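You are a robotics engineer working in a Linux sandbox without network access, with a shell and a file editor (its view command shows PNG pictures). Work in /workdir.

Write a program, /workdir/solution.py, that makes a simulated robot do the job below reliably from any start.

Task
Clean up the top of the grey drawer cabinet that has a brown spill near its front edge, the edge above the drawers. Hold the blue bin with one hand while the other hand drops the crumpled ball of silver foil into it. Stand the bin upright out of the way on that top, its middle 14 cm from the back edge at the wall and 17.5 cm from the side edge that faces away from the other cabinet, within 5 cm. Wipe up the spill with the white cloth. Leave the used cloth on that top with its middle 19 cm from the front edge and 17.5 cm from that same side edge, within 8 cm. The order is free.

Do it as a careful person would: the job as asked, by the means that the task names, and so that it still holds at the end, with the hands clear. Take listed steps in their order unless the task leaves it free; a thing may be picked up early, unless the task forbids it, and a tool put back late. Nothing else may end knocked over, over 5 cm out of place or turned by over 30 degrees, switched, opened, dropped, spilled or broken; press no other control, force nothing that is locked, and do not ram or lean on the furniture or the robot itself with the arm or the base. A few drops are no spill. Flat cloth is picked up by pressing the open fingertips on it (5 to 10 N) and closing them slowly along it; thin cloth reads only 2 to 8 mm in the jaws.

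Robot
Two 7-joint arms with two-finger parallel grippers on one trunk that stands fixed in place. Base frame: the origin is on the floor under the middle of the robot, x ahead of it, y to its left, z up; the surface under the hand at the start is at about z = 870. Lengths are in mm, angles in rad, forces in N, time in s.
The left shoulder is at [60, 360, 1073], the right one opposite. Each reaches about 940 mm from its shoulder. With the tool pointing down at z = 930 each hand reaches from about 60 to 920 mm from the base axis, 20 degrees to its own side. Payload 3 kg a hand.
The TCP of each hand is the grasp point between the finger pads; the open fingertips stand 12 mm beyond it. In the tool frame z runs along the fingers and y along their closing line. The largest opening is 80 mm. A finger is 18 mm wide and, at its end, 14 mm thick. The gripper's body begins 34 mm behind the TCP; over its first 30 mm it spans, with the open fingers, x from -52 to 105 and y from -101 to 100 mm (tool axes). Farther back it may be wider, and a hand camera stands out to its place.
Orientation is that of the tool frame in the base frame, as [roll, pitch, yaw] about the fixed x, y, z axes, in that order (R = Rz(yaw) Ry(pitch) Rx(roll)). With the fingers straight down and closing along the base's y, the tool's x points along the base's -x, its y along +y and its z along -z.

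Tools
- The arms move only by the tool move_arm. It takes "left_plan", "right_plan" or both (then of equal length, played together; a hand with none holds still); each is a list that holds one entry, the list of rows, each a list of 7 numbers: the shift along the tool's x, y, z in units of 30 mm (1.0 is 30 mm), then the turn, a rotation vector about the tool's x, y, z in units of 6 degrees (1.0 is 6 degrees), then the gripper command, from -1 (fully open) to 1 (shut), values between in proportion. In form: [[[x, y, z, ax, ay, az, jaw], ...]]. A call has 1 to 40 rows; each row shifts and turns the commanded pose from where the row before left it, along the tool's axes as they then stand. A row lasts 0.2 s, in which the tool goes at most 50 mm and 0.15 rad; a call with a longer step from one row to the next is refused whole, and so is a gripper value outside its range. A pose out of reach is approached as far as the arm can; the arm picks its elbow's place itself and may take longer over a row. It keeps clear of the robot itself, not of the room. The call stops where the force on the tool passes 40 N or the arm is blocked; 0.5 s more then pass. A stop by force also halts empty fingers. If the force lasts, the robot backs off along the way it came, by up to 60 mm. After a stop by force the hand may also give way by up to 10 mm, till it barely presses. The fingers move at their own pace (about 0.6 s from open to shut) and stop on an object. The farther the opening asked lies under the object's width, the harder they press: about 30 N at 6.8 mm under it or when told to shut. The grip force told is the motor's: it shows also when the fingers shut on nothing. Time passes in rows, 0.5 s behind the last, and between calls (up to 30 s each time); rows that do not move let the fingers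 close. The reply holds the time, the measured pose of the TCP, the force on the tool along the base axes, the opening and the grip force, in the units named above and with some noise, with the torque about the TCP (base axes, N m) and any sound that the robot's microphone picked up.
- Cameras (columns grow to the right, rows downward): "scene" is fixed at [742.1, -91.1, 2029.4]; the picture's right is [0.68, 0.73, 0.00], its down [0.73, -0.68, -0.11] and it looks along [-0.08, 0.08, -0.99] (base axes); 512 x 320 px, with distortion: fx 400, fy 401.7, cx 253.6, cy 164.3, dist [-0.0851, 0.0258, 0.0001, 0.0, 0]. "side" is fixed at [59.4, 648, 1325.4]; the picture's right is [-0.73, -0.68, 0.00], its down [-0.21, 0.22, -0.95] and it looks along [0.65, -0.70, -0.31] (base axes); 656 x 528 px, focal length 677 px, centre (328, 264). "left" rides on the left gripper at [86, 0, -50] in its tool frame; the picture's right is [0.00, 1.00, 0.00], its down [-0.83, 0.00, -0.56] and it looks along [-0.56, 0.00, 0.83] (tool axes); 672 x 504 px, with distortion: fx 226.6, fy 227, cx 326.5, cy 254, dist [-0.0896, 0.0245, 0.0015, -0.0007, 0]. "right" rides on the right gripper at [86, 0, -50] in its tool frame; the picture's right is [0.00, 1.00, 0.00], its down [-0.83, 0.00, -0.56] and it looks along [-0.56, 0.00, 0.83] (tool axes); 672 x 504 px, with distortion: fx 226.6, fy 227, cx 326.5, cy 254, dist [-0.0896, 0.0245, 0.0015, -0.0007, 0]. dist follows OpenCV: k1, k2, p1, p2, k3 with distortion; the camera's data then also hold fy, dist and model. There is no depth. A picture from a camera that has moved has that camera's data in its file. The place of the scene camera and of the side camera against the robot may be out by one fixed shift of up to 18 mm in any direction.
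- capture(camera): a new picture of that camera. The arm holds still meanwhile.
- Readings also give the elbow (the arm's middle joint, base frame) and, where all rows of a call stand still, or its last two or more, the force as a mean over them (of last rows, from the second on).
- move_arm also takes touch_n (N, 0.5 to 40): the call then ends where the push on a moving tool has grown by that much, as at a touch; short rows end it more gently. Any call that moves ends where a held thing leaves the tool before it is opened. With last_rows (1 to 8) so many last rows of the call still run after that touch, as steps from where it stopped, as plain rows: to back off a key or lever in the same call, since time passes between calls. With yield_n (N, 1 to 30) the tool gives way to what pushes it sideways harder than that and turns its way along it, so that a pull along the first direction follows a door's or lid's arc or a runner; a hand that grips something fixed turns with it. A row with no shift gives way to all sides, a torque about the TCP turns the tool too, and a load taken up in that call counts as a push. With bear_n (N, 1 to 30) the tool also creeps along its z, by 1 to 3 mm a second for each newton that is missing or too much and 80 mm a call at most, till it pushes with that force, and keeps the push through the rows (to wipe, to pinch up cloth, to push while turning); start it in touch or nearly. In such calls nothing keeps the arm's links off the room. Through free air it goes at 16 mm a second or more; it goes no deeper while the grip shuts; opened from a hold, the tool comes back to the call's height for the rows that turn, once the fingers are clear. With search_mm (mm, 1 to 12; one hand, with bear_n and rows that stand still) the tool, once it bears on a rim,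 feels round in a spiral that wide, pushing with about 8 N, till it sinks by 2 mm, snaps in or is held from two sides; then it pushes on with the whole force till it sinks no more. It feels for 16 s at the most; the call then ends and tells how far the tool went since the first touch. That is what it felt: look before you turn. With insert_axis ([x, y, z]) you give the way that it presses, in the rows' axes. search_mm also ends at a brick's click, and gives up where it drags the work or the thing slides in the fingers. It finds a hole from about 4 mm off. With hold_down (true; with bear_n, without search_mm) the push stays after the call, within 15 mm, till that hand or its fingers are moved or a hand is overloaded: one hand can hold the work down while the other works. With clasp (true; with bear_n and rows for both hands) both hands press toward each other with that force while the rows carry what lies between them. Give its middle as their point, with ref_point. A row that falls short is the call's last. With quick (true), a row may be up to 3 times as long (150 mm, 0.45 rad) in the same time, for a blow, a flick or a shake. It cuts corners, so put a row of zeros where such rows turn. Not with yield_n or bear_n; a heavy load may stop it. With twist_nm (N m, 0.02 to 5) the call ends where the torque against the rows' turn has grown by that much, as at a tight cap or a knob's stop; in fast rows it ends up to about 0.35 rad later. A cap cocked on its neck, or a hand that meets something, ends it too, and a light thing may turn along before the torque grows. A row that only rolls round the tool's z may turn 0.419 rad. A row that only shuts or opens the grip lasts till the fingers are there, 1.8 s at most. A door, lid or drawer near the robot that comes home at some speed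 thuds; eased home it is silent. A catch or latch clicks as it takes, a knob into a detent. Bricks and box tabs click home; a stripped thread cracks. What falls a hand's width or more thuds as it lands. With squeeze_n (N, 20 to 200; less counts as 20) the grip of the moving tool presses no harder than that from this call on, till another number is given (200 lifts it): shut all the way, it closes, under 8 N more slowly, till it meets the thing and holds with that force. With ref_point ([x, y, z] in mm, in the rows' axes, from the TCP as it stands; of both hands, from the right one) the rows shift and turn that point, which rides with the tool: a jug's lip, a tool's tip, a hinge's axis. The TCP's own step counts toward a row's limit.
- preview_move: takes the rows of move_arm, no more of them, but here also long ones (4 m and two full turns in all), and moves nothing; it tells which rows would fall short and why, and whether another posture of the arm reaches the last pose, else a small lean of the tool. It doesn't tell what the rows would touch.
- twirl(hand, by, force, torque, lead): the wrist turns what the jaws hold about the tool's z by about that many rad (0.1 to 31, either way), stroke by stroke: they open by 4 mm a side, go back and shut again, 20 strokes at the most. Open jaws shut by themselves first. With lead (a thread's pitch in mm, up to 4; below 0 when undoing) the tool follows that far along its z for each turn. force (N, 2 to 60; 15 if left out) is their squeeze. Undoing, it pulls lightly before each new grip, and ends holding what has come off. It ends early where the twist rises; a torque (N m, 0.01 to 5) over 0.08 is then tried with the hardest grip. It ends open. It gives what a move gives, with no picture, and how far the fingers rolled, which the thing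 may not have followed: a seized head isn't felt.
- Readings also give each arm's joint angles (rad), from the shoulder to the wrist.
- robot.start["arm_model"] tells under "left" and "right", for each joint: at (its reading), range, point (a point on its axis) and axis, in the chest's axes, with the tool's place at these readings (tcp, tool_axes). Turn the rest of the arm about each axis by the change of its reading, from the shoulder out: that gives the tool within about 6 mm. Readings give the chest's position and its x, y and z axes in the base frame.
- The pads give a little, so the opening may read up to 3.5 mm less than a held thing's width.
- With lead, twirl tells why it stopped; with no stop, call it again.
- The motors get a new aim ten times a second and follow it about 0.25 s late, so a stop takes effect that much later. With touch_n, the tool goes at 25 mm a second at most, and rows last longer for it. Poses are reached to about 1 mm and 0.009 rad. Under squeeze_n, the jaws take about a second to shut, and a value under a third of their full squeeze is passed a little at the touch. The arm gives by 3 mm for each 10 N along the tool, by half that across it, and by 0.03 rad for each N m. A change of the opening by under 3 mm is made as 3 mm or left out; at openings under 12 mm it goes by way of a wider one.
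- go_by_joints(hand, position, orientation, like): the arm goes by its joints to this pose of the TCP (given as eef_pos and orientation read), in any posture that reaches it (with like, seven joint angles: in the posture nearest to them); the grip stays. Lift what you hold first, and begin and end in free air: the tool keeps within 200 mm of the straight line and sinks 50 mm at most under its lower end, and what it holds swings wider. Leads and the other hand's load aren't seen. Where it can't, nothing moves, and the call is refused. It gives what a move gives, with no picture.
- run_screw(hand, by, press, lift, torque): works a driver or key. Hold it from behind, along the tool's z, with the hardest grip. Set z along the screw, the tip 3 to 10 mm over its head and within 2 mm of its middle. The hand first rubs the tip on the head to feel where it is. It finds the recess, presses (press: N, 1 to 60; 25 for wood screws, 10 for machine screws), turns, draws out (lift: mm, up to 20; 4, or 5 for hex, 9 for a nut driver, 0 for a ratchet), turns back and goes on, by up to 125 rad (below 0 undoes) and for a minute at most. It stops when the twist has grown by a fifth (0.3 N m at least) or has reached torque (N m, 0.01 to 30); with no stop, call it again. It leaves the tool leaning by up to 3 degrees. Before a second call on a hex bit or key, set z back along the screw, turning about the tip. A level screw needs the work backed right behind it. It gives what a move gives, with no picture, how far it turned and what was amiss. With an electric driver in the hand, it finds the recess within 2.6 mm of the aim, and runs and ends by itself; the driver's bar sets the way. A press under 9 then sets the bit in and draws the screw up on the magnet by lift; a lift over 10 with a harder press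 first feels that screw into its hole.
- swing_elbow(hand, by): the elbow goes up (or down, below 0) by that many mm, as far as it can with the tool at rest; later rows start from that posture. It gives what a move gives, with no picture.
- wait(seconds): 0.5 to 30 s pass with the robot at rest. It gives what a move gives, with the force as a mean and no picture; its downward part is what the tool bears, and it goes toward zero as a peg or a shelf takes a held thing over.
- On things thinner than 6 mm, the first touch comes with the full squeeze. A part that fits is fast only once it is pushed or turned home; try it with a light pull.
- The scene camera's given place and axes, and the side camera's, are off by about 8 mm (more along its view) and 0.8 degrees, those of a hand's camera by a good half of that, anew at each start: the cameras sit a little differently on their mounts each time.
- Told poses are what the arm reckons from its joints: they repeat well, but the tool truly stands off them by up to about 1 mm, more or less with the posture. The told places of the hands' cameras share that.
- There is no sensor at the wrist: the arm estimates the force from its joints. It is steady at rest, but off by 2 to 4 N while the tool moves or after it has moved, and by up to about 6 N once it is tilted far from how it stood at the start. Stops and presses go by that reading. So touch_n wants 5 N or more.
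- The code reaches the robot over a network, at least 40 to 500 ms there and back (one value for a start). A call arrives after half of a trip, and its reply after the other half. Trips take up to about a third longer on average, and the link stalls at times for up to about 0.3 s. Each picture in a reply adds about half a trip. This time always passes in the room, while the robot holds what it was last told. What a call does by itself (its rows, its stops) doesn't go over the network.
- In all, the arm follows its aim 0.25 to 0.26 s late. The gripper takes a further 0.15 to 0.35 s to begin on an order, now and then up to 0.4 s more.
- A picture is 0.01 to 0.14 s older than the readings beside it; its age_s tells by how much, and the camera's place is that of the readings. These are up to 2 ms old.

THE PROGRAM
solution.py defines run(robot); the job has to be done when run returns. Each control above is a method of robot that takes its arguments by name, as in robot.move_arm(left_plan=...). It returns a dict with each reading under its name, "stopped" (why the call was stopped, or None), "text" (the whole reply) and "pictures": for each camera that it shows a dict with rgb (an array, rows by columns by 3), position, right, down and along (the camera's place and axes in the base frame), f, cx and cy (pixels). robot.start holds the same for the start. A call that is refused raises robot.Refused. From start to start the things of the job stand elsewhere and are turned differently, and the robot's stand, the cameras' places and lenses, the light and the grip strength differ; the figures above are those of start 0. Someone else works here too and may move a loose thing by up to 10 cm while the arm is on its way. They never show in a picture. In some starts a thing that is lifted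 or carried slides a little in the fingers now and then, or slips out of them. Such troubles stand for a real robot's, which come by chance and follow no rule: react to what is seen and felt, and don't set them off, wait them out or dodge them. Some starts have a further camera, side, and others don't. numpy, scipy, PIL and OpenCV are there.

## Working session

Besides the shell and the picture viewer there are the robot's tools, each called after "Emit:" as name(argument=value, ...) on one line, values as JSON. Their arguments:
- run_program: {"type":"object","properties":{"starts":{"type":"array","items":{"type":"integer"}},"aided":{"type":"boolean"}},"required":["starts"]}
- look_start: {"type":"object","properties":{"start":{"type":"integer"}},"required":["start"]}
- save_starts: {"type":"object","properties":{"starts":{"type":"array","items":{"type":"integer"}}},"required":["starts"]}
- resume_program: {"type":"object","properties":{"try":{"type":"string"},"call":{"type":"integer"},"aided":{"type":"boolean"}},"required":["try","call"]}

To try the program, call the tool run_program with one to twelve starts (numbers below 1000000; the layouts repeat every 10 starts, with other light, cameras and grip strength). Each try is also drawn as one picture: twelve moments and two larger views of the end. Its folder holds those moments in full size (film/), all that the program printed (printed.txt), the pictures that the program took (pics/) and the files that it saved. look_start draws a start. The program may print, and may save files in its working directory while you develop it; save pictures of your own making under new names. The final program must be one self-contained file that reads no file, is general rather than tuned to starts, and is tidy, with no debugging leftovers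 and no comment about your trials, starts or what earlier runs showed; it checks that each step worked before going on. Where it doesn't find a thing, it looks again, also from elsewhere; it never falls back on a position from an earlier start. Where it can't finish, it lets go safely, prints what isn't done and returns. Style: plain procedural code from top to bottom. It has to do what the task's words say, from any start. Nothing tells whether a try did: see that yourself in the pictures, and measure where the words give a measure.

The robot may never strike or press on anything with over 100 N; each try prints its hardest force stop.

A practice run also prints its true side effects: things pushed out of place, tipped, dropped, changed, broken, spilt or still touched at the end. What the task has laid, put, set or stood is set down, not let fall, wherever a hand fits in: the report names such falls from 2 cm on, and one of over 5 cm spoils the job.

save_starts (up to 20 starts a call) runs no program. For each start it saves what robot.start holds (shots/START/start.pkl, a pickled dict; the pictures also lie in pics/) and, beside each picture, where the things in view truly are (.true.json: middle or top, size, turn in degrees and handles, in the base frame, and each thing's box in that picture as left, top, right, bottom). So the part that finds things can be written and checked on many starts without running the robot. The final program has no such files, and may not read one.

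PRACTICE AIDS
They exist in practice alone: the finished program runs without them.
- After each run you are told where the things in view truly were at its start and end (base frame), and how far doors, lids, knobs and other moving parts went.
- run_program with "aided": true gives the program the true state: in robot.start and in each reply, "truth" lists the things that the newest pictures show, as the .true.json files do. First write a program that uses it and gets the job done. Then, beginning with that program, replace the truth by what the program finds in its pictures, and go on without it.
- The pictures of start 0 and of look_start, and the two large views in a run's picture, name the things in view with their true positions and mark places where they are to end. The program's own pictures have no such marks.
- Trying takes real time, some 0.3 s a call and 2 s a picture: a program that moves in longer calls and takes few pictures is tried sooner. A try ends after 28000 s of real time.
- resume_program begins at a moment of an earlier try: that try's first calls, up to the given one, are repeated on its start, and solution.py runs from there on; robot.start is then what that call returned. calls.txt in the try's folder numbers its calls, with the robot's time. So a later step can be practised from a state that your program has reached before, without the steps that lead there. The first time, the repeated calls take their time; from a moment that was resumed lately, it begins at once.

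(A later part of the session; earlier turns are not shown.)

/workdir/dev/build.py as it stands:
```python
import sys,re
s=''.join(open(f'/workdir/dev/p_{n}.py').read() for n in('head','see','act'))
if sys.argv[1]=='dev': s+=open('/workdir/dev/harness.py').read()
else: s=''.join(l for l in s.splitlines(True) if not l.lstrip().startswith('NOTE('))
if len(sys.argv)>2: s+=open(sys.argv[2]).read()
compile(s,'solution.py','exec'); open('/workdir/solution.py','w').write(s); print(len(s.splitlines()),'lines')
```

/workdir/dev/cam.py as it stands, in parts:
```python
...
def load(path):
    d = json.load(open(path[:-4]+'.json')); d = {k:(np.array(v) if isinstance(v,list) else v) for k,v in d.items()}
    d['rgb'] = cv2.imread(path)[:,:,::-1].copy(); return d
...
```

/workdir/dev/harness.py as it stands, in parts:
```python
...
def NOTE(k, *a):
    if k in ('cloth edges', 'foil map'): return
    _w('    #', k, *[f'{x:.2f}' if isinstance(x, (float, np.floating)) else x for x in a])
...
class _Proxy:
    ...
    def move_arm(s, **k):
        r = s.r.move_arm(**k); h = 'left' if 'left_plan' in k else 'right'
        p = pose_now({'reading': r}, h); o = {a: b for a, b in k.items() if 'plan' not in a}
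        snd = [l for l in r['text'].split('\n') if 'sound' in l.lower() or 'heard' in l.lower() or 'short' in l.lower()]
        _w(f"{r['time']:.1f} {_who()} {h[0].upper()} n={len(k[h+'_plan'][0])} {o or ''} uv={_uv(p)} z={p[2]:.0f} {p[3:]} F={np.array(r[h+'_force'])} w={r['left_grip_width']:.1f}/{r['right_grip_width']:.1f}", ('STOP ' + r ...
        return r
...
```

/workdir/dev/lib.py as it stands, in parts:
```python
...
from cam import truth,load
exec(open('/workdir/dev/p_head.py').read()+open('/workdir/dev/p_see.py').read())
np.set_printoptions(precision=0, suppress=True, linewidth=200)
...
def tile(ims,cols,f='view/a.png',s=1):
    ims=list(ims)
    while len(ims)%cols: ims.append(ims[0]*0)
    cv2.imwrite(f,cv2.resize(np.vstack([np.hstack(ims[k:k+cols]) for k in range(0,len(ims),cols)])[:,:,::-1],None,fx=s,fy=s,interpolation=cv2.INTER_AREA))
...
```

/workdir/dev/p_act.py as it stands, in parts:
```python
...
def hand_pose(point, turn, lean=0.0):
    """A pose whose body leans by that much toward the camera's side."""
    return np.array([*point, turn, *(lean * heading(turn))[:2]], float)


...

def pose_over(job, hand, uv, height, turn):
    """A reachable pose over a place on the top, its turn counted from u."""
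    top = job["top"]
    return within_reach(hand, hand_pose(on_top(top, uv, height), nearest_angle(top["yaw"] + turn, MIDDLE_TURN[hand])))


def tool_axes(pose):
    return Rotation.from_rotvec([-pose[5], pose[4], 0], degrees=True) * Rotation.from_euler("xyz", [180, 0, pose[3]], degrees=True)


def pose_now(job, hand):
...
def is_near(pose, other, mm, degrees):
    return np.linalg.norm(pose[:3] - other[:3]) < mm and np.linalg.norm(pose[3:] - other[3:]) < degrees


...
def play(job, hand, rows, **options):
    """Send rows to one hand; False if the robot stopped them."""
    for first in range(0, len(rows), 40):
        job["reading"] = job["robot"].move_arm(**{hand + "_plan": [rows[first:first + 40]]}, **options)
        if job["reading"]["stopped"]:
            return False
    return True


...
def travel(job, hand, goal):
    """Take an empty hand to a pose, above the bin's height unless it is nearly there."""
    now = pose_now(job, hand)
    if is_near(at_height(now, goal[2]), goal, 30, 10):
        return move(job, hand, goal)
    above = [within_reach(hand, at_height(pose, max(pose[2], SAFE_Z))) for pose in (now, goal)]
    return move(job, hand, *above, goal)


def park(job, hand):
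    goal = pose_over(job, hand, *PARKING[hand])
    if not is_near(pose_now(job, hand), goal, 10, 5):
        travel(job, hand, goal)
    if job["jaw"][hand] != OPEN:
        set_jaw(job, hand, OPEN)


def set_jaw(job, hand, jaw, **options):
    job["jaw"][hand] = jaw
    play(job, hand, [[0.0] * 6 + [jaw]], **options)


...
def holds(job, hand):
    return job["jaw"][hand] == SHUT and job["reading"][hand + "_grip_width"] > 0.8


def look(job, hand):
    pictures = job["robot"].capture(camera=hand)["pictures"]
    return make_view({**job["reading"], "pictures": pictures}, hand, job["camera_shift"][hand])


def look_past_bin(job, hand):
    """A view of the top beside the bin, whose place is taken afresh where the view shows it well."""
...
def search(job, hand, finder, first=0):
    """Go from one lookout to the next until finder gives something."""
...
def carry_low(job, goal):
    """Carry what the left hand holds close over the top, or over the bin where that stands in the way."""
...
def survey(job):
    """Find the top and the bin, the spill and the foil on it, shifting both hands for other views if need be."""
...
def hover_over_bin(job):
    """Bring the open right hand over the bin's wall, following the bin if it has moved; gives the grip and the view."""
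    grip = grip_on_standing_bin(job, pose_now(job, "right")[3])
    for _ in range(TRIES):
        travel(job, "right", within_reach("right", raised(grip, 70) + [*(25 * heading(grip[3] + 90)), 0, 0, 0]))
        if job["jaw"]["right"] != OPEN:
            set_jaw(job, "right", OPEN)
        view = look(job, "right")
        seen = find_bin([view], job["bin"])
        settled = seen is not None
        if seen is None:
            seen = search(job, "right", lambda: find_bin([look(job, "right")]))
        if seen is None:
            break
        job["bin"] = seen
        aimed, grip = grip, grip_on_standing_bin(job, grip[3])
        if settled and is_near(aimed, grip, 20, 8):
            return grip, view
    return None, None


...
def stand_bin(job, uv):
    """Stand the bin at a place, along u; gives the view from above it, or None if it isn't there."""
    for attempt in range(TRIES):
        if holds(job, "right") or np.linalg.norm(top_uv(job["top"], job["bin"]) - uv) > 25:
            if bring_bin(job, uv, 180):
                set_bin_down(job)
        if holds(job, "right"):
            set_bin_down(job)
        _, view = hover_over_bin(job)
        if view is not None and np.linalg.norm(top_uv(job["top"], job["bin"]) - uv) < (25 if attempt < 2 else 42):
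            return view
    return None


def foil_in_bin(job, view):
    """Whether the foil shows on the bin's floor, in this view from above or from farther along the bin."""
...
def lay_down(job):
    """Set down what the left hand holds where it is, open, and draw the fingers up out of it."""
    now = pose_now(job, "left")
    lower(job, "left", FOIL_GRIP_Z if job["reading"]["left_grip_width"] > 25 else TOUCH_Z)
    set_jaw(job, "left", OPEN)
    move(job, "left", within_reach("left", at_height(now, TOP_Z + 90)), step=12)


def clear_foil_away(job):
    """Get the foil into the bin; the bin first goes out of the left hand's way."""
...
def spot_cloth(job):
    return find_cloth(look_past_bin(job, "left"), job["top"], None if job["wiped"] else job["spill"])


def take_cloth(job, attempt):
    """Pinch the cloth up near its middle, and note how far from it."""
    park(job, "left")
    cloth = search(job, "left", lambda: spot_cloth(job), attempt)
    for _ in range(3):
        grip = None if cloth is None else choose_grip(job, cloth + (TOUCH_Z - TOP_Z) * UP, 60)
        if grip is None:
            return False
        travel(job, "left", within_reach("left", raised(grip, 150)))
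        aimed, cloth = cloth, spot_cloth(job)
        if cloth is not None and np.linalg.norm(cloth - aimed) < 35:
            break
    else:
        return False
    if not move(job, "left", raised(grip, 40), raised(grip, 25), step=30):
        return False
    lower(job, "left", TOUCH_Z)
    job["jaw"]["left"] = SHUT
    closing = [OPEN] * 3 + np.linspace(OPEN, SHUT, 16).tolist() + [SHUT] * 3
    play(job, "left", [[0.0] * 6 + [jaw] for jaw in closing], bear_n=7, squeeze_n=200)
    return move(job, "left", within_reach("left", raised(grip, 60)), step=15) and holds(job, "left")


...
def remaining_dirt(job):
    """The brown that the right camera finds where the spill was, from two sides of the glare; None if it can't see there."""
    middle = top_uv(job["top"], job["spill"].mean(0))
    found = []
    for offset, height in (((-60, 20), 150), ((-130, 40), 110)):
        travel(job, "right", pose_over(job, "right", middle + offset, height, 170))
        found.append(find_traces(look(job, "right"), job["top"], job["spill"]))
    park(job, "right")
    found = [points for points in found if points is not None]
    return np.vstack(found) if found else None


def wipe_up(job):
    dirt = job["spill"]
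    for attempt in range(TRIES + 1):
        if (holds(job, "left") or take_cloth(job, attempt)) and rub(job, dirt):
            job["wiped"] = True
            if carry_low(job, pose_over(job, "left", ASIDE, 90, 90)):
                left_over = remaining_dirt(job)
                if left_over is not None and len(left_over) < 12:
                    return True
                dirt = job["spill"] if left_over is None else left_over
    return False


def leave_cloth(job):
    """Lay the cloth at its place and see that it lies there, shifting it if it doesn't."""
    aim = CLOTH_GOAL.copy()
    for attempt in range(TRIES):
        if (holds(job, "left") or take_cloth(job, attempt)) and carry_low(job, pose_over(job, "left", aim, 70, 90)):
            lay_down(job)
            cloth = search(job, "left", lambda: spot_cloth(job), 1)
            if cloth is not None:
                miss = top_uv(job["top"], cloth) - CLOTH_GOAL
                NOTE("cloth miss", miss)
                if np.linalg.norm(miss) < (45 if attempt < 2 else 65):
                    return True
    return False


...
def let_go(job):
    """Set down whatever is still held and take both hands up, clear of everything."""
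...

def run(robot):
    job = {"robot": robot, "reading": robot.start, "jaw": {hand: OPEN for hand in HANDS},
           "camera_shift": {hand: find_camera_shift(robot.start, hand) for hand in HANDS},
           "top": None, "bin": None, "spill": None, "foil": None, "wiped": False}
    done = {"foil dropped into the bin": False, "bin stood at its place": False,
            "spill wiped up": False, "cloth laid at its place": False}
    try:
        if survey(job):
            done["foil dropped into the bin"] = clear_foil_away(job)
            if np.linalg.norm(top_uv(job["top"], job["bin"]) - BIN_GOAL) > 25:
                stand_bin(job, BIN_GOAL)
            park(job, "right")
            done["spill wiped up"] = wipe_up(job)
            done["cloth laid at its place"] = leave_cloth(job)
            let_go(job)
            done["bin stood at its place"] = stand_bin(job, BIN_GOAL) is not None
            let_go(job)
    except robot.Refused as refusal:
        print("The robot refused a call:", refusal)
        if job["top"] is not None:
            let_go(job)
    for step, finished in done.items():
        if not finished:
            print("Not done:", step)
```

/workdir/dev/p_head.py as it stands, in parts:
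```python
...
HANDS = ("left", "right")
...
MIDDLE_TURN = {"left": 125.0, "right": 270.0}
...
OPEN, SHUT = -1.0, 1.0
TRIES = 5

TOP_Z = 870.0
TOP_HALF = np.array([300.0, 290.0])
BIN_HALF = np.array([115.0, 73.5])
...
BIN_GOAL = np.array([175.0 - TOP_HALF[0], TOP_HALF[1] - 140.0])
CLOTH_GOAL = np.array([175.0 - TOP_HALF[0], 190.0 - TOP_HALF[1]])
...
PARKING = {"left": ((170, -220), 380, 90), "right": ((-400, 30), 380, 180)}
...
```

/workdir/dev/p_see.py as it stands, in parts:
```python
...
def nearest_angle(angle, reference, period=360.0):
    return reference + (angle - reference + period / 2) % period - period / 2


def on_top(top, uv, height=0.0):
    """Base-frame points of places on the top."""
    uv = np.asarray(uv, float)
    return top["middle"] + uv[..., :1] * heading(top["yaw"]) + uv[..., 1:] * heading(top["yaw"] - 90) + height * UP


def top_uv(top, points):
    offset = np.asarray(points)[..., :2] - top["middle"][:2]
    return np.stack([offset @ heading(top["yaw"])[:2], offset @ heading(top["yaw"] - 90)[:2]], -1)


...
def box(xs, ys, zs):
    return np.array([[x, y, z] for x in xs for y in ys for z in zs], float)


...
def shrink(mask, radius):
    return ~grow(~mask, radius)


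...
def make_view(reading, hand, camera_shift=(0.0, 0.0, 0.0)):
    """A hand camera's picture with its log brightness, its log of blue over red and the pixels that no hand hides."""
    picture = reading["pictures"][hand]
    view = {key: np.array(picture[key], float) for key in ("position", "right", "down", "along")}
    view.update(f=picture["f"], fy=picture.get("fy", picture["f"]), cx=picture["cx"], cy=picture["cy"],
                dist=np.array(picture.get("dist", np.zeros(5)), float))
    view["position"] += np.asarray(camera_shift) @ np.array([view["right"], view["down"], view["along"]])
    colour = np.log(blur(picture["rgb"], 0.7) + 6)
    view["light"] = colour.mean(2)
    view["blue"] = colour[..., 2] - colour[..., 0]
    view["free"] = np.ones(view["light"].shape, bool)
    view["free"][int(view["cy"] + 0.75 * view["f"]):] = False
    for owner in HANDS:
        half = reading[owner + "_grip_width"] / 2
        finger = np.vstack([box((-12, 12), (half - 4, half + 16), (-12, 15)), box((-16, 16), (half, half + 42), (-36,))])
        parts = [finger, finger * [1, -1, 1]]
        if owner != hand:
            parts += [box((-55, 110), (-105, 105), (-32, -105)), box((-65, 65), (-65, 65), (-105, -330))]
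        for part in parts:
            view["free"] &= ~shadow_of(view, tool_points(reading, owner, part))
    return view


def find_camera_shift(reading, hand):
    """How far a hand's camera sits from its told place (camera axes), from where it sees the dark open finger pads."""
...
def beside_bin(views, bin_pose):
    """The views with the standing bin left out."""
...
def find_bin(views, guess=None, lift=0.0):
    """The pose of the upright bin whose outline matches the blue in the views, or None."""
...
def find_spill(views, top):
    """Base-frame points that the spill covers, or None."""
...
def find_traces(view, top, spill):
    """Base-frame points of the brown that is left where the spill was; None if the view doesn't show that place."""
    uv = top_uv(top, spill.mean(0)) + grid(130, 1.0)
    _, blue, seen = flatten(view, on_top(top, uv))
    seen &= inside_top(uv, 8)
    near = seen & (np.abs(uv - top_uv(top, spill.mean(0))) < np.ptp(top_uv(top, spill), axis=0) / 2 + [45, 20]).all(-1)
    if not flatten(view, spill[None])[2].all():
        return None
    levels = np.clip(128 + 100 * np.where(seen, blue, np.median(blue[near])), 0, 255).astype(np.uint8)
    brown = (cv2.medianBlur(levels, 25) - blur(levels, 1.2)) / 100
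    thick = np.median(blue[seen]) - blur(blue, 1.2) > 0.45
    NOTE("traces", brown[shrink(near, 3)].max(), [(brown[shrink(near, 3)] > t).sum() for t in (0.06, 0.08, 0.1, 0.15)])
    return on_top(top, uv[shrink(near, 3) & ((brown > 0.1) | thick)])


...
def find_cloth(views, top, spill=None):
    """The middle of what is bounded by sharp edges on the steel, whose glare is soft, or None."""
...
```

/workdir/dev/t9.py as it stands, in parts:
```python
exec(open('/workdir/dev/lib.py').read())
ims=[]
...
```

```bash
cd /workdir; cut -c1-230 runs/009_start30/trace.txt
```

```text
    # bin fit 0.06
    # top fit 0.56
    # foil 0.64 0.05
survey True {'middle': array([747.,  45., 870.]), 'yaw': np.float64(45.0)} [660. -16. 132.] [498. -68. 884.]
4.0 park>travel L n=7  uv=[ 169. -220.] z=1250 [135.   0.  -0.] F=[-1.  1.  1.] w=80.0/80.0 
8.4 take_bin>hover_over_bin>travel R n=19  uv=[-154.  -20.] z=1046 [312.   0.   0.] F=[-0. -1. -1.] w=80.0/80.0 
  look0 bring_bin>take_bin>hover_over_bin right bin=[-106.  -15.]932/-138.0/0 wad=[-253.  -93.]883/17.0/15 cloth=[132. -25.]871//
    # bin fit 0.02
9.4 stand_bin>bring_bin>take_bin R n=1  uv=[-178.  -19.] z=1017 [310.   0.  -0.] F=[0. 1. 1.] w=80.0/80.0 
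11.8 stand_bin>bring_bin>take_bin R n=9 {'touch_n': 10} uv=[-180.  -17.] z=976 [311.  -0.   0.] F=[ 0. -0.  0.] w=80.0/80.0 
13.2 bring_bin>take_bin>set_jaw R n=1 {'squeeze_n': 200} uv=[-179.  -18.] z=977 [311.  -1.  -0.] F=[-0.  1.  2.] w=80.0/3.0 
18.6 stand_bin>bring_bin R n=24  uv=[-125.   76.] z=1016 [225.   0.   0.] F=[-0.  3. -3.] w=80.0/3.0 
21.8 stand_bin>set_bin_down>lower R n=12 {'touch_n': 6} uv=[-125.   76.] z=976 [225.  -1.   1.] F=[-0.  0. -2.] w=80.0/3.0 STOP stopped in row 12 (right hand): the force on the tool changed by as much as was asked; the commanded p
23.2 stand_bin>set_bin_down>set_jaw R n=1  uv=[-125.   76.] z=976 [225.   0.   1.] F=[1. 1. 0.] w=80.0/79.8 
24.6 stand_bin>set_bin_down R n=4  uv=[-125.   76.] z=1022 [225.   0.   1.] F=[-0.  1. -1.] w=80.0/79.8 
25.4 stand_bin>hover_over_bin>travel R n=1  uv=[-124.  101.] z=1047 [225.   0.  -0.] F=[-0.  1. -2.] w=80.0/79.8 
  look1 stand_bin>hover_over_bin right bin=[-123.  149.]933/135.0/0 wad=[-253.  -93.]883/17.0/15 cloth=[132. -25.]871//
    # bin fit 0.01
27.9 park>travel R n=9  uv=[-401.   30.] z=1249 [225.  -1.  -0.] F=[1. 1. 0.] w=80.0/79.8 
31.4 take_foil>travel L n=14  uv=[-256.  -96.] z=1016 [135.   0.  -0.] F=[1. 1. 2.] w=80.0/79.8 
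  look2 take_foil>spot_foil>look_past_bin left bin=[-123.  149.]933/135.0/0 wad=[-253.  -93.]883/17.0/15 cloth=[132. -25.]871//
    # foil 0.88 0.25
32.8 take_foil>travel L n=2  uv=[-254.  -95.] z=937 [135.  -0.  -0.] F=[0. 0. 1.] w=80.0/79.8 
  look3 take_foil>spot_foil>look_past_bin left bin=[-123.  149.]933/135.0/0 wad=[-253.  -93.]883/17.0/15 cloth=[132. -25.]871//
    # foil 0.95 0.28
34.2 take_foil L n=2  uv=[-253.  -93.] z=922 [135.  -0.   0.] F=[ 0. -1.  1.] w=80.0/79.8 
36.4 take_foil L n=8 {'touch_n': 8} uv=[-253.  -93.] z=887 [135.   0.  -0.] F=[1. 0. 2.] w=80.0/79.8 
39.4 take_foil>set_jaw L n=1 {'squeeze_n': 20} uv=[-253.  -93.] z=887 [135.   0.  -0.] F=[1. 0. 2.] w=41.4/79.8 
43.2 drop_foil>carry_low L n=16  uv=[   8. -156.] z=901 [95.  0.  0.] F=[ 1. -1.  1.] w=41.4/79.8 
45.7 take_bin>hover_over_bin>travel R n=9  uv=[-125.  101.] z=1046 [225.   0.   0.] F=[ 1.  0. -2.] w=41.4/79.8 
  look4 bring_bin>take_bin>hover_over_bin right bin=[-123.  149.]933/135.0/0 wad=[   8. -157.]896/-23.0/15 cloth=[132. -25.]871//
    # bin fit 0.01
46.7 drop_foil>bring_bin>take_bin R n=1  uv=[-125.   76.] z=1017 [225.  -0.   0.] F=[ 2.  1. -1.] w=41.4/79.8 
49.1 drop_foil>bring_bin>take_bin R n=9 {'touch_n': 10} uv=[-125.   75.] z=978 [225.  -0.  -0.] F=[ 1.  1. -1.] w=41.4/79.8 
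50.5 bring_bin>take_bin>set_jaw R n=1 {'squeeze_n': 200} uv=[-125.   75.] z=978 [225.  -1.   0.] F=[ 1.  1. -0.] w=41.4/3.0 
54.0 drop_foil>bring_bin R n=15  uv=[-197.  -27.] z=1018 [275.   1.  -0.] F=[ 1.  1. -3.] w=41.4/3.0 
56.2 drop_foil L n=8  uv=[ -18. -118.] z=1070 [95. -2. 25.] F=[ 0.  2. -0.] w=41.4/3.0 
  look5 drop_foil left bin=[-140.   17.]971/-175.0/2 wad=[ -20. -117.]1066/-26.0/14 cloth=[132. -25.]871//
    # bin fit 0.05
    # held bin off [  0.   9. 183.]
58.5 drop_foil L n=7  uv=[-90. -31.] z=1055 [95. -3. 25.] F=[2. 1. 0.] w=41.4/3.0 
59.7 drop_foil>set_jaw L n=1  uv=[-90. -31.] z=1055 [95. -3. 25.] F=[2. 1. 0.] w=68.5/3.0  heard: thud
60.9 drop_foil L n=3  uv=[ -19. -119.] z=1071 [95. -2. 25.] F=[-0.  0.  0.] w=68.5/3.0 
62.9 park>travel L n=7  uv=[ 170. -220.] z=1251 [135.   0.  -0.] F=[-0. -1.  2.] w=68.5/3.0 
64.1 park>set_jaw L n=1  uv=[ 170. -219.] z=1250 [135.   0.  -0.] F=[0. 0. 1.] w=80.0/3.0 
67.3 stand_bin>bring_bin R n=13  uv=[-125.   76.] z=1017 [225.  -0.  -0.] F=[-0.  0. -4.] w=80.0/3.0 
70.3 stand_bin>set_bin_down>lower R n=12 {'touch_n': 6} uv=[-125.   77.] z=978 [225.  -1.   1.] F=[ 1.  2. -2.] w=80.0/3.0 STOP stopped in row 12 (right hand): the force on the tool changed by as much as was asked; the commanded p
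72.1 stand_bin>set_bin_down>set_jaw R n=1  uv=[-125.   76.] z=978 [225.  -0.   0.] F=[1. 2. 0.] w=80.0/80.0 
73.3 stand_bin>set_bin_down R n=3  uv=[-125.   76.] z=1022 [225.  -0.  -0.] F=[ 0.  1. -2.] w=80.0/80.0 
74.2 stand_bin>hover_over_bin>travel R n=1  uv=[-126.  102.] z=1047 [225.   1.  -0.] F=[ 0.  1. -1.] w=80.0/80.0 
  look6 stand_bin>hover_over_bin right bin=[-123.  149.]933/135.0/0 wad=[-67. 161.]887/-55.0/17 cloth=[132. -25.]871//
    # bin fit 0.01
    # foil 0.95 0.20
77.8 park>travel R n=9  uv=[-398.   30.] z=1249 [225.  -0.   0.] F=[ 0.  1. -0.] w=80.0/80.0 
79.7 take_cloth>search>travel L n=3  uv=[  61. -180.] z=1250 [135.  -0.   0.] F=[ 0. -0.  0.] w=80.0/80.0 
  look7 search>spot_cloth>look_past_bin left bin=[-123.  149.]933/135.0/0 wad=[-67. 161.]887/-55.0/17 cloth=[132. -25.]871//
    # bin fit 0.03
    # cloth area 60766.00
82.9 wipe_up>take_cloth>travel L n=8  uv=[132. -26.] z=1032 [135.  -4.   4.] F=[1. 1. 0.] w=80.0/80.0 
  look8 take_cloth>spot_cloth>look_past_bin left bin=[-123.  149.]933/135.0/0 wad=[-67. 161.]887/-55.0/17 cloth=[132. -25.]871//
    # cloth area 55968.00
84.6 wipe_up>take_cloth L n=5  uv=[132. -26.] z=909 [135.  -4.   4.] F=[1. 1. 0.] w=80.0/80.0 
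87.0 wipe_up>take_cloth>lower L n=9 {'touch_n': 6} uv=[132. -25.] z=884 [135.  -4.   4.] F=[-0.  1.  1.] w=80.0/80.0 STOP stopped in row 9 (left hand): the force on the tool changed by as much as was asked; the commanded pose now 
99.8 wipe_up>take_cloth L n=22 {'bear_n': 7, 'squeeze_n': 200} uv=[132. -24.] z=884 [135.  -4.   4.] F=[0. 0. 7.] w=5.4/80.0 
101.2 wipe_up>take_cloth L n=4  uv=[132. -26.] z=937 [135.  -4.   4.] F=[1. 0. 1.] w=2.2/80.0 
105.8 wipe_up>rub>carry_low L n=16  uv=[ -21. -242.] z=919 [135.  -0.   0.] F=[1. 0. 1.] w=2.2/80.0 
108.6 wipe_up>rub>lower L n=12 {'touch_n': 6} uv=[ -21. -242.] z=888 [135.  -0.   0.] F=[-1. -1.  3.] w=2.2/80.0 STOP stopped in row 11 (left hand): the force on the tool changed by as much as was asked; the commanded pose now lie
109.8 wipe_up>rub>lower L n=4 {'touch_n': 6} uv=[ -21. -241.] z=887 [135.  -0.   0.] F=[0. 2. 2.] w=2.2/80.0 STOP stopped in row 3 (left hand): the force on the tool changed by as much as was asked; the commanded pose now lies on 
118.4 wipe_up>rub L n=40 {'bear_n': 7} uv=[ -52. -184.] z=885 [135.  -0.   0.] F=[-1. -2.  8.] w=2.2/80.0 
119.3 wipe_up>rub L n=2 {'bear_n': 7} uv=[ -21. -184.] z=885 [135.  -0.   0.] F=[-3.  0.  8.] w=2.2/80.0 
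123.0 wipe_up>carry_low L n=15  uv=[ 121. -101.] z=957 [135.   1.  -0.] F=[ 0. -1.  0.] w=2.2/80.0 
126.5 wipe_up>remaining_dirt>travel R n=11  uv=[-151. -195.] z=1020 [215.   0.   0.] F=[ 1. -0.  0.] w=2.2/80.0 
  look9 wipe_up>remaining_dirt right bin=[-123.  149.]933/135.0/0 wad=[-67. 161.]887/-55.0/17 cloth=[ 104. -113.]904//
    # traces 0.04 [np.int64(0), np.int64(0), np.int64(0), np.int64(0)]
128.2 wipe_up>remaining_dirt>travel R n=5  uv=[-220. -174.] z=980 [215.  -0.   0.] F=[ 1.  1. -1.] w=2.2/80.0 
  look10 wipe_up>remaining_dirt right bin=[-123.  149.]933/135.0/0 wad=[-67. 161.]887/-55.0/17 cloth=[ 105. -112.]905//
131.3 remaining_dirt>park>travel R n=11  uv=[-400.   31.] z=1249 [225.  -0.  -1.] F=[ 0. -0. -1.] w=2.2/80.0 
134.9 leave_cloth>carry_low L n=15  uv=[-126.  -99.] z=940 [135.  -0.   0.] F=[0. 0. 0.] w=2.2/80.0 
138.8 leave_cloth>lay_down>lower L n=17 {'touch_n': 6} uv=[-125.  -98.] z=887 [135.  -0.   0.] F=[ 1. -1.  3.] w=2.2/80.0 STOP stopped in row 16 (left hand): the force on the tool changed by as much as was asked; the commanded pos
139.9 leave_cloth>lay_down>lower L n=3 {'touch_n': 6} uv=[-126.  -99.] z=886 [135.  -0.   0.] F=[2. 0. 3.] w=2.2/80.0 STOP stopped in row 2 (left hand): the force on the tool changed by as much as was asked; the commanded pose now
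141.5 leave_cloth>lay_down>set_jaw L n=1  uv=[-126.  -99.] z=885 [135.  -1.   0.] F=[ 1. -0.  0.] w=80.0/80.0 
143.4 leave_cloth>lay_down L n=7  uv=[-125.  -99.] z=960 [136.   0.   0.] F=[ 1. -0.  1.] w=80.0/80.0 
145.4 leave_cloth>search>travel L n=6  uv=[-119. -151.] z=1170 [135.  -0.   0.] F=[0. 0. 1.] w=80.0/80.0 
  look11 search>spot_cloth>look_past_bin left bin=[-123.  149.]933/135.0/0 wad=[-67. 161.]887/-55.0/17 cloth=[ -70. -103.]880//
    # bin fit 0.03
    # cloth area 13658.00
    # cloth miss [64. -2.]
147.8 take_cloth>park>travel L n=8  uv=[ 170. -217.] z=1250 [135.   0.   0.] F=[0. 0. 2.] w=80.0/80.0 
149.9 take_cloth>search>travel L n=8  uv=[-119. -152.] z=1168 [135.  -0.  -0.] F=[ 0. -0. -0.] w=80.0/80.0 
  look12 search>spot_cloth>look_past_bin left bin=[-123.  149.]933/135.0/0 wad=[-67. 161.]887/-55.0/17 cloth=[ -70. -103.]880//
    # bin fit 0.03
    # cloth area 13728.00
151.8 leave_cloth>take_cloth>travel L n=5  uv=[ -61. -102.] z=1032 [135.   0.  -0.] F=[-0.  1.  0.] w=80.0/80.0 
  look13 take_cloth>spot_cloth>look_past_bin left bin=[-123.  149.]933/135.0/0 wad=[-67. 161.]887/-55.0/17 cloth=[ -70. -103.]880//
    # cloth area 15240.00
153.5 leave_cloth>take_cloth L n=5  uv=[ -61. -100.] z=909 [135.  -0.   0.] F=[1. 0. 1.] w=80.0/80.0 
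155.9 leave_cloth>take_cloth>lower L n=9 {'touch_n': 6} uv=[ -61. -101.] z=884 [135.  -0.   0.] F=[ 0. -1.  4.] w=80.0/80.0 STOP stopped in row 9 (left hand): the force on the tool changed by as much as was asked; the commanded po
166.3 leave_cloth>take_cloth L n=22 {'bear_n': 7, 'squeeze_n': 200} uv=[ -61. -101.] z=884 [135.  -0.   0.] F=[-1.  1.  7.] w=7.0/80.0 
167.7 leave_cloth>take_cloth L n=4  uv=[ -61. -102.] z=940 [135.   0.  -0.] F=[-0.  0. -0.] w=7.0/80.0 
169.4 leave_cloth>carry_low L n=5  uv=[-125. -100.] z=940 [135.   0.   0.] F=[0. 1. 0.] w=7.0/80.0 
173.5 leave_cloth>lay_down>lower L n=17 {'touch_n': 6} uv=[-125. -100.] z=884 [135.   0.   0.] F=[0. 0. 1.] w=7.0/80.0 STOP stopped in row 17 (left hand): the force on the tool changed by as much as was asked; the commanded pose n
174.9 leave_cloth>lay_down>set_jaw L n=1  uv=[-125. -100.] z=884 [135.   0.   0.] F=[-1. -0.  2.] w=80.0/80.0 
176.9 leave_cloth>lay_down L n=7  uv=[-126. -100.] z=960 [135.   0.   0.] F=[ 1. -1.  0.] w=80.0/80.0 
178.7 leave_cloth>search>travel L n=6  uv=[-120. -151.] z=1170 [135.   0.   0.] F=[ 1. -0. -1.] w=80.0/80.0 
  look14 search>spot_cloth>look_past_bin left bin=[-123.  149.]933/135.0/0 wad=[-67. 161.]887/-55.0/17 cloth=[-125. -102.]884//
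    # bin fit 0.03
    # cloth area 12088.00
    # cloth miss [7. 4.]
181.2 let_go>park>travel L n=8  uv=[ 170. -221.] z=1252 [135.  -0.   0.] F=[1. 0. 0.] w=80.0/80.0 
183.6 stand_bin>hover_over_bin>travel R n=9  uv=[-123.  101.] z=1048 [225.  -0.   0.] F=[ 1.  2. -1.] w=80.0/80.0 
  look15 stand_bin>hover_over_bin right bin=[-123.  149.]933/135.0/0 wad=[-67. 161.]887/-55.0/17 cloth=[-125. -102.]884//
    # bin fit 0.01
186.2 let_go>park>travel R n=9  uv=[-400.   31.] z=1249 [225.  -0.   0.] F=[ 0.  1. -0.] w=80.0/80.0 
```

View /workdir/runs/009_start30/film.png

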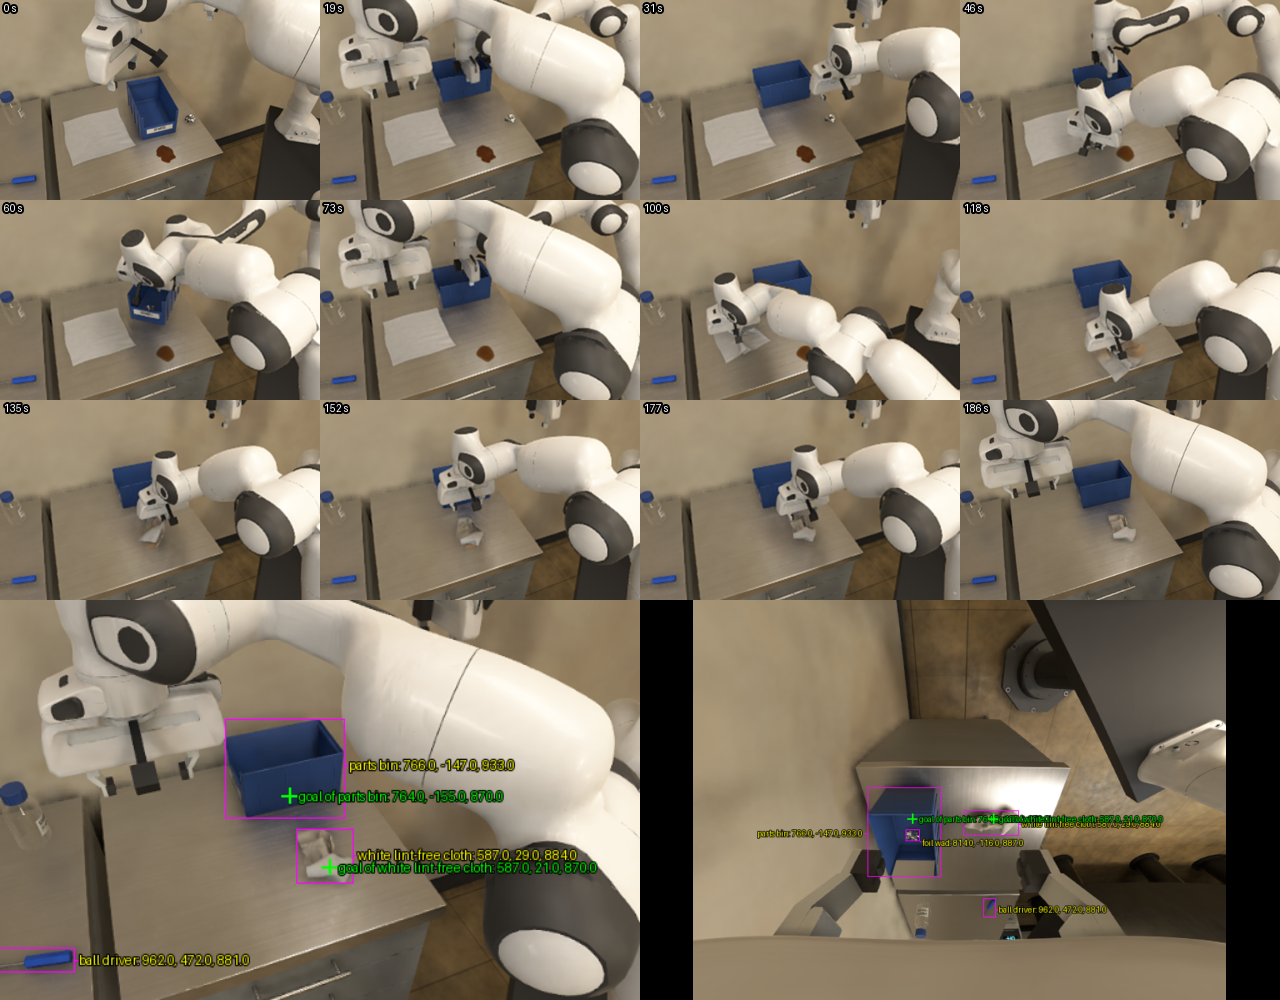

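```bash
cd /workdir; grep -A40 'take_cloth L n=22' runs/009_start32/trace.txt | grep -E 'look|#' | cut -c1-200; grep 'held bin' runs/009_start32/trace.txt; cat >> dev/lib.py <<'E'
def runlog(d): return pickle.load(open(glob.glob(f'/workdir/runs/{d}*/log.pkl')[0],'rb'))
def lv(e):
    v=make_view({**e['reading'],'pictures':e['pictures']},e['hand'],e['job']['camera_shift'][e['hand']]); v['rgb']=e['pictures'][e['hand']]['rgb']; return v
def masked(v):
    im=v['rgb'].copy(); cv2.drawContours(im,cv2.findContours(v['free'].astype(np.uint8),cv2.RETR_LIST,cv2.CHAIN_APPROX_NONE)[0],-1,(255,255,0),1); return im
E
cat > dev/looks.py <<'E'
exec(open('/workdir/dev/lib.py').read())
ims=[]
for a in sys.argv[3:]:
    d,ks=a.split(':'); L=runlog(d)
    for k in ks.split(','):
        im=masked(lv(L[int(k)])); cv2.putText(im,f"{d} {k} {L[int(k)]['who']}",(5,495),0,.55,(255,0,0),2); ims.append(im)
tile(ims,int(sys.argv[1]),s=float(sys.argv[2]))
E
python3 dev/looks.py 3 0.8 009_start30:5,9,10,11,13,14 009_start32:5,9,11
```

```text
  look9 wipe_up>remaining_dirt right bin=[-119.  149.]933/-46.0/0 wad=[-203.  182.]887/-176.0/163 cloth=[ 115. -110.]904//
    # traces 0.05 [np.int64(0), np.int64(0), np.int64(0), np.int64(0)]
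  look10 wipe_up>remaining_dirt right bin=[-119.  149.]933/-46.0/0 wad=[-203.  182.]887/-176.0/163 cloth=[ 115. -110.]904//
  look11 search>spot_cloth>look_past_bin left bin=[-119.  149.]933/-46.0/0 wad=[-203.  182.]887/-176.0/163 cloth=[-101. -111.]879//
    # bin fit 0.02
    # cloth area 27614.00
    # cloth miss [ 26. -12.]
  look12 stand_bin>hover_over_bin right bin=[-119.  149.]933/-46.0/0 wad=[-203.  182.]887/-176.0/163 cloth=[-101. -111.]879//
    # bin fit 0.02
    # held bin off [-1. 13.  2.]
```

View /workdir/view/a.png

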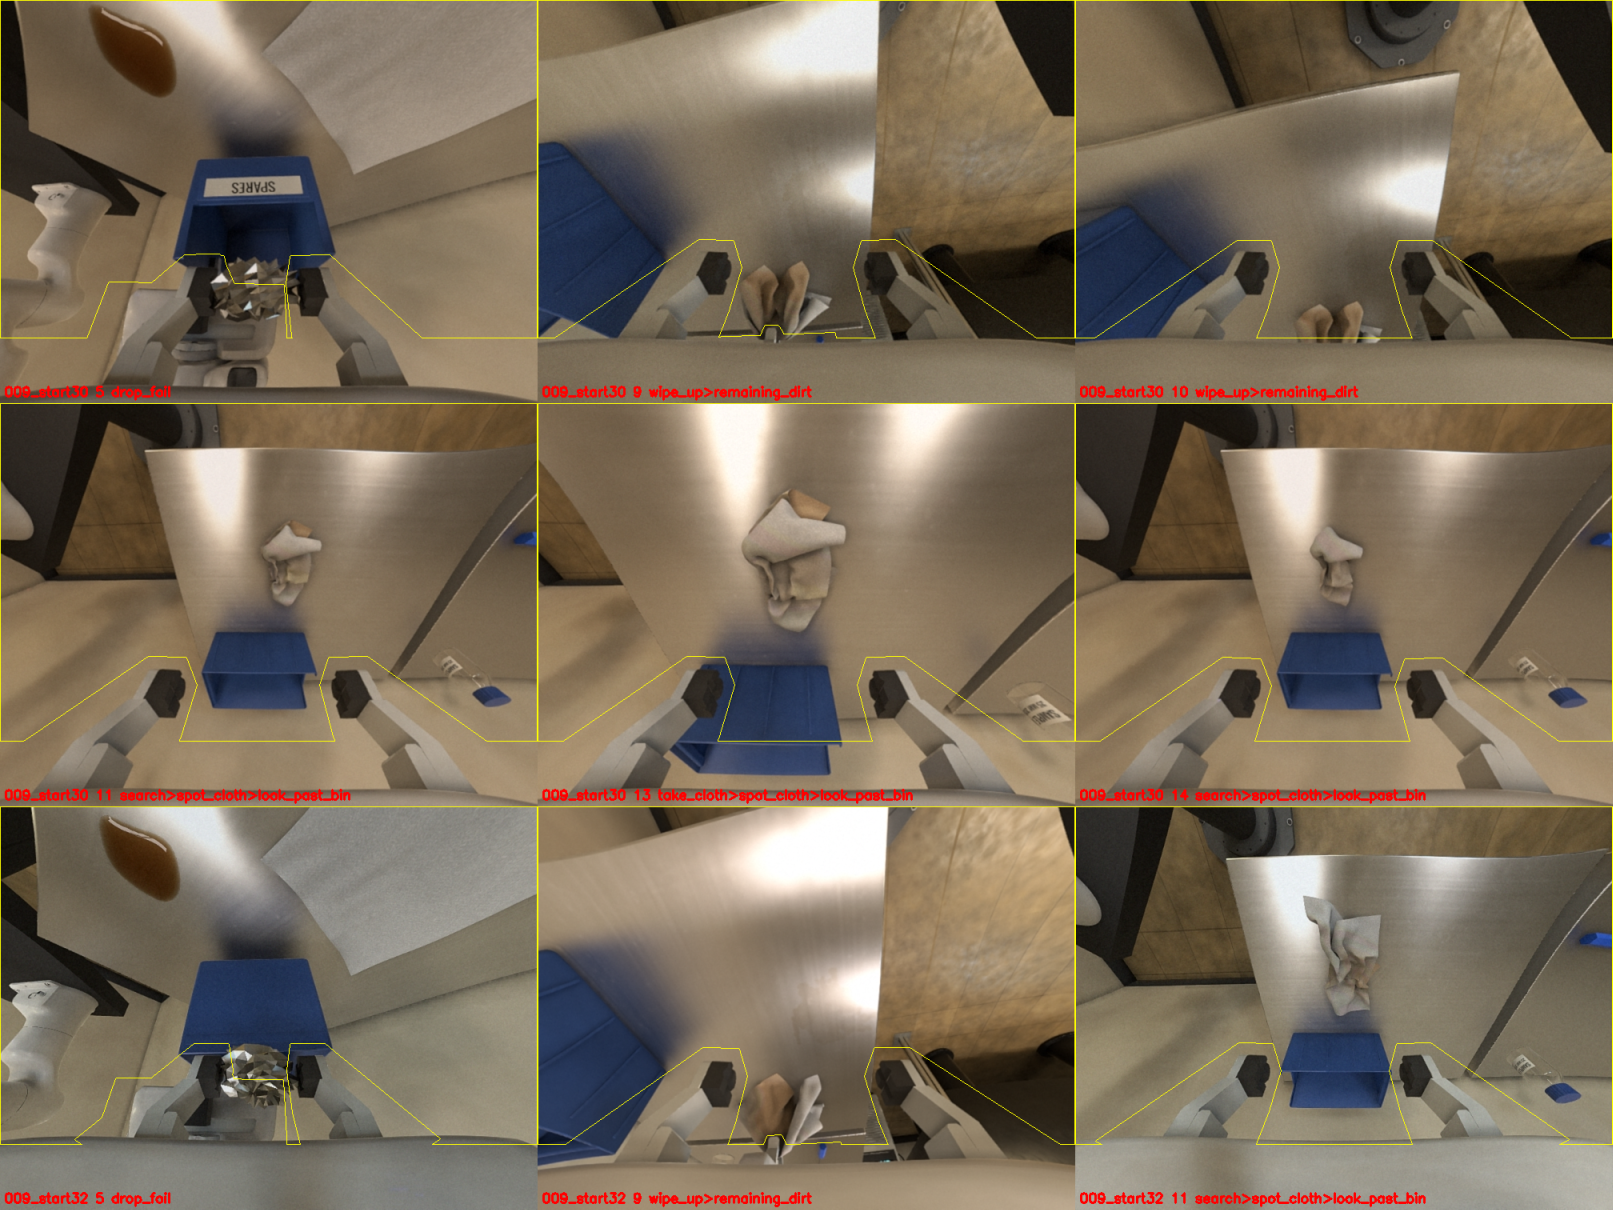

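```bash
cd /workdir; python3 - <<'E'
s=open('dev/p_act.py').read()
def rep(a,b,n=1):
    global s
    assert s.count(a)==n,(a,s.count(a)); s=s.replace(a,b)
rep('''def pose_over(job, hand, uv, height, turn):''','''def pose_over(job, hand, uv, height, turn, lean=0.0):''')
rep('''hand_pose(on_top(top, uv, height), nearest_angle(top["yaw"] + turn, MIDDLE_TURN[hand])))''','''hand_pose(on_top(top, uv, height), nearest_angle(top["yaw"] + turn, MIDDLE_TURN[hand]), lean))''')
rep('''    """Send rows to one hand; False if the robot stopped them."""
    for first in range(0, len(rows), 40):
        job["reading"] = job["robot"].move_arm(**{hand + "_plan": [rows[first:first + 40]]}, **options)
''','''    """Send rows to one hand; False if the robot stopped or refused them."""
    robot = job["robot"]
    for first in range(0, len(rows), 40):
        try:
            job["reading"] = robot.move_arm(**{hand + "_plan": [rows[first:first + 40]]}, **options)
        except robot.Refused:
            return False
''')
rep('''    """Take an empty hand to a pose, above the bin's height unless it is nearly there."""
    now = pose_now(job, hand)
''','''    """Open an empty hand and take it to a pose, above the bin's height unless it is nearly there."""
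    if job["jaw"][hand] != OPEN:
        set_jaw(job, hand, OPEN)
    now = pose_now(job, hand)
    if is_near(now, goal, 4, 2):
        return True
''')
rep('''    goal = pose_over(job, hand, *PARKING[hand])
    if not is_near(pose_now(job, hand), goal, 10, 5):
        travel(job, hand, goal)
    if job["jaw"][hand] != OPEN:
        set_jaw(job, hand, OPEN)
''','''    travel(job, hand, pose_over(job, hand, *PARKING[hand]))
''')
rep('''        if job["jaw"]["right"] != OPEN:
            set_jaw(job, "right", OPEN)
        view =''','''        view =''')
rep('''    """Pinch the cloth up near its middle, and note how far from it."""
    park(job, "left")
''','''    """Pinch the cloth up near its middle."""
''')
rep('''    for offset, height in (((-60, 20), 150), ((-130, 40), 110)):
        travel(job, "right", pose_over(job, "right", middle + offset, height, 170))''','''    for offset, height, lean in (((-60, 20), 150, 0), ((-130, 30), 140, 20)):
        travel(job, "right", pose_over(job, "right", middle + offset, height, 170, lean))''')
rep('''    aim = CLOTH_GOAL.copy()
    for attempt in range(TRIES):
        if (holds(job, "left") or take_cloth(job, attempt)) and carry_low(job, pose_over(job, "left", aim, 70, 90)):
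            lay_down(job)
            cloth = search(job, "left", lambda: spot_cloth(job), 1)
            if cloth is not None:
                miss = top_uv(job["top"], cloth) - CLOTH_GOAL
                NOTE("cloth miss", miss)
                if np.linalg.norm(miss) < (45 if attempt < 2 else 65):
                    return True
    return False
''','''    for attempt in range(TRIES):
        if not (holds(job, "left") or take_cloth(job, attempt)):
            continue
        # The loose part trails behind the fingers, so they go a little past the place.
        way = CLOTH_GOAL - top_uv(job["top"], pose_now(job, "left"))
        if carry_low(job, pose_over(job, "left", CLOTH_GOAL + 0.15 * way, 70, 90)):
            lay_down(job)
            cloth = search(job, "left", lambda: spot_cloth(job), 1)
            NOTE("cloth miss", None if cloth is None else top_uv(job["top"], cloth) - CLOTH_GOAL)
            if cloth is not None and distance_to(job, cloth, CLOTH_GOAL) < (45 if attempt < 2 else 65):
                return True
    return False
''')
rep('''def tool_axes(pose):''','''def distance_to(job, point, uv):
    return np.linalg.norm(top_uv(job["top"], point) - uv)


def tool_axes(pose):''')
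rep('''np.linalg.norm(top_uv(job["top"], job["bin"]) - uv)''','''distance_to(job, job["bin"], uv)''',2)
rep('''def wipe_up(job):
    dirt = job["spill"]
''','''def wipe_up(job):
    """Wipe, lift the cloth aside and look, until no brown is left."""
    spill = search(job, "left", lambda: find_spill(look_past_bin(job, "left"), job["top"]))
    NOTE("spill", *[(top_uv(job["top"], p).min(0), top_uv(job["top"], p).max(0)) for p in (job["spill"], spill) if p is not None])
    if spill is not None:
        job["spill"] = np.vstack([job["spill"], spill])
    dirt = job["spill"]
''')
s=s[:s.index('def run(robot):')]+'''def last_look(job, done):
    """With the hands clear, see that the bin and the cloth are still at their places, and put back what isn't."""
    for attempt in range(3):
        let_go(job)
        views = [look(job, hand) for hand in HANDS]
        seen = find_bin(views, job["bin"])
        if seen is not None:
            job["bin"] = seen
        cloth = find_cloth(beside_bin(views, job["bin"]), job["top"], None if job["wiped"] else job["spill"])
        NOTE("last", None if seen is None else top_uv(job["top"], seen) - BIN_GOAL, None if cloth is None else top_uv(job["top"], cloth) - CLOTH_GOAL)
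        bin_off = seen is not None and distance_to(job, seen, BIN_GOAL) > 42
        cloth_off = cloth is not None and distance_to(job, cloth, CLOTH_GOAL) > 70
        if attempt == 2 or not (bin_off or cloth_off):
            done[STOOD] &= not bin_off
            done[LAID] &= not cloth_off
            return
        if bin_off:
            done[STOOD] = stand_bin(job, BIN_GOAL) is not None
            let_go(job)
        if cloth_off:
            done[LAID] = leave_cloth(job)


def run(robot):
    job = {"robot": robot, "reading": robot.start, "jaw": {hand: OPEN for hand in HANDS},
           "camera_shift": {hand: find_camera_shift(robot.start, hand) for hand in HANDS},
           "top": None, "bin": None, "spill": None, "foil": None, "wiped": False}
    done = dict.fromkeys((DROPPED, STOOD, WIPED, LAID), False)
    if survey(job):
        done[DROPPED] = clear_foil_away(job)
        done[STOOD] = stand_bin(job, BIN_GOAL) is not None
        let_go(job)
        done[WIPED] = wipe_up(job)
        done[LAID] = leave_cloth(job)
        last_look(job, done)
    for step, finished in done.items():
        if not finished:
            print("Not done:", step)
'''
open('dev/p_act.py','w').write(s)
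s=open('dev/p_head.py').read()
rep('''TRIES = 5
''','''TRIES = 5
DROPPED, STOOD = "dropping the foil into the bin", "standing the bin at its place"
WIPED, LAID = "wiping up the spill", "laying the cloth at its place"
''')
open('dev/p_head.py','w').write(s)
s=open('dev/p_see.py').read()
rep('''[(brown[shrink(near, 3)] > t).sum() for t''','''[int((brown[shrink(near, 3)] > t).sum()) for t''')
rep('''        parts = [finger, finger * [1, -1, 1]]
''','''        parts = [finger, finger * [1, -1, 1]]
        if 15 < 2 * half < 60:
            parts.append(box((-22, 22), (-half, half), (-12, 26)))
''')
open('dev/p_see.py','w').write(s)
E
python3 dev/build.py dev
```

```text
967 lines
```

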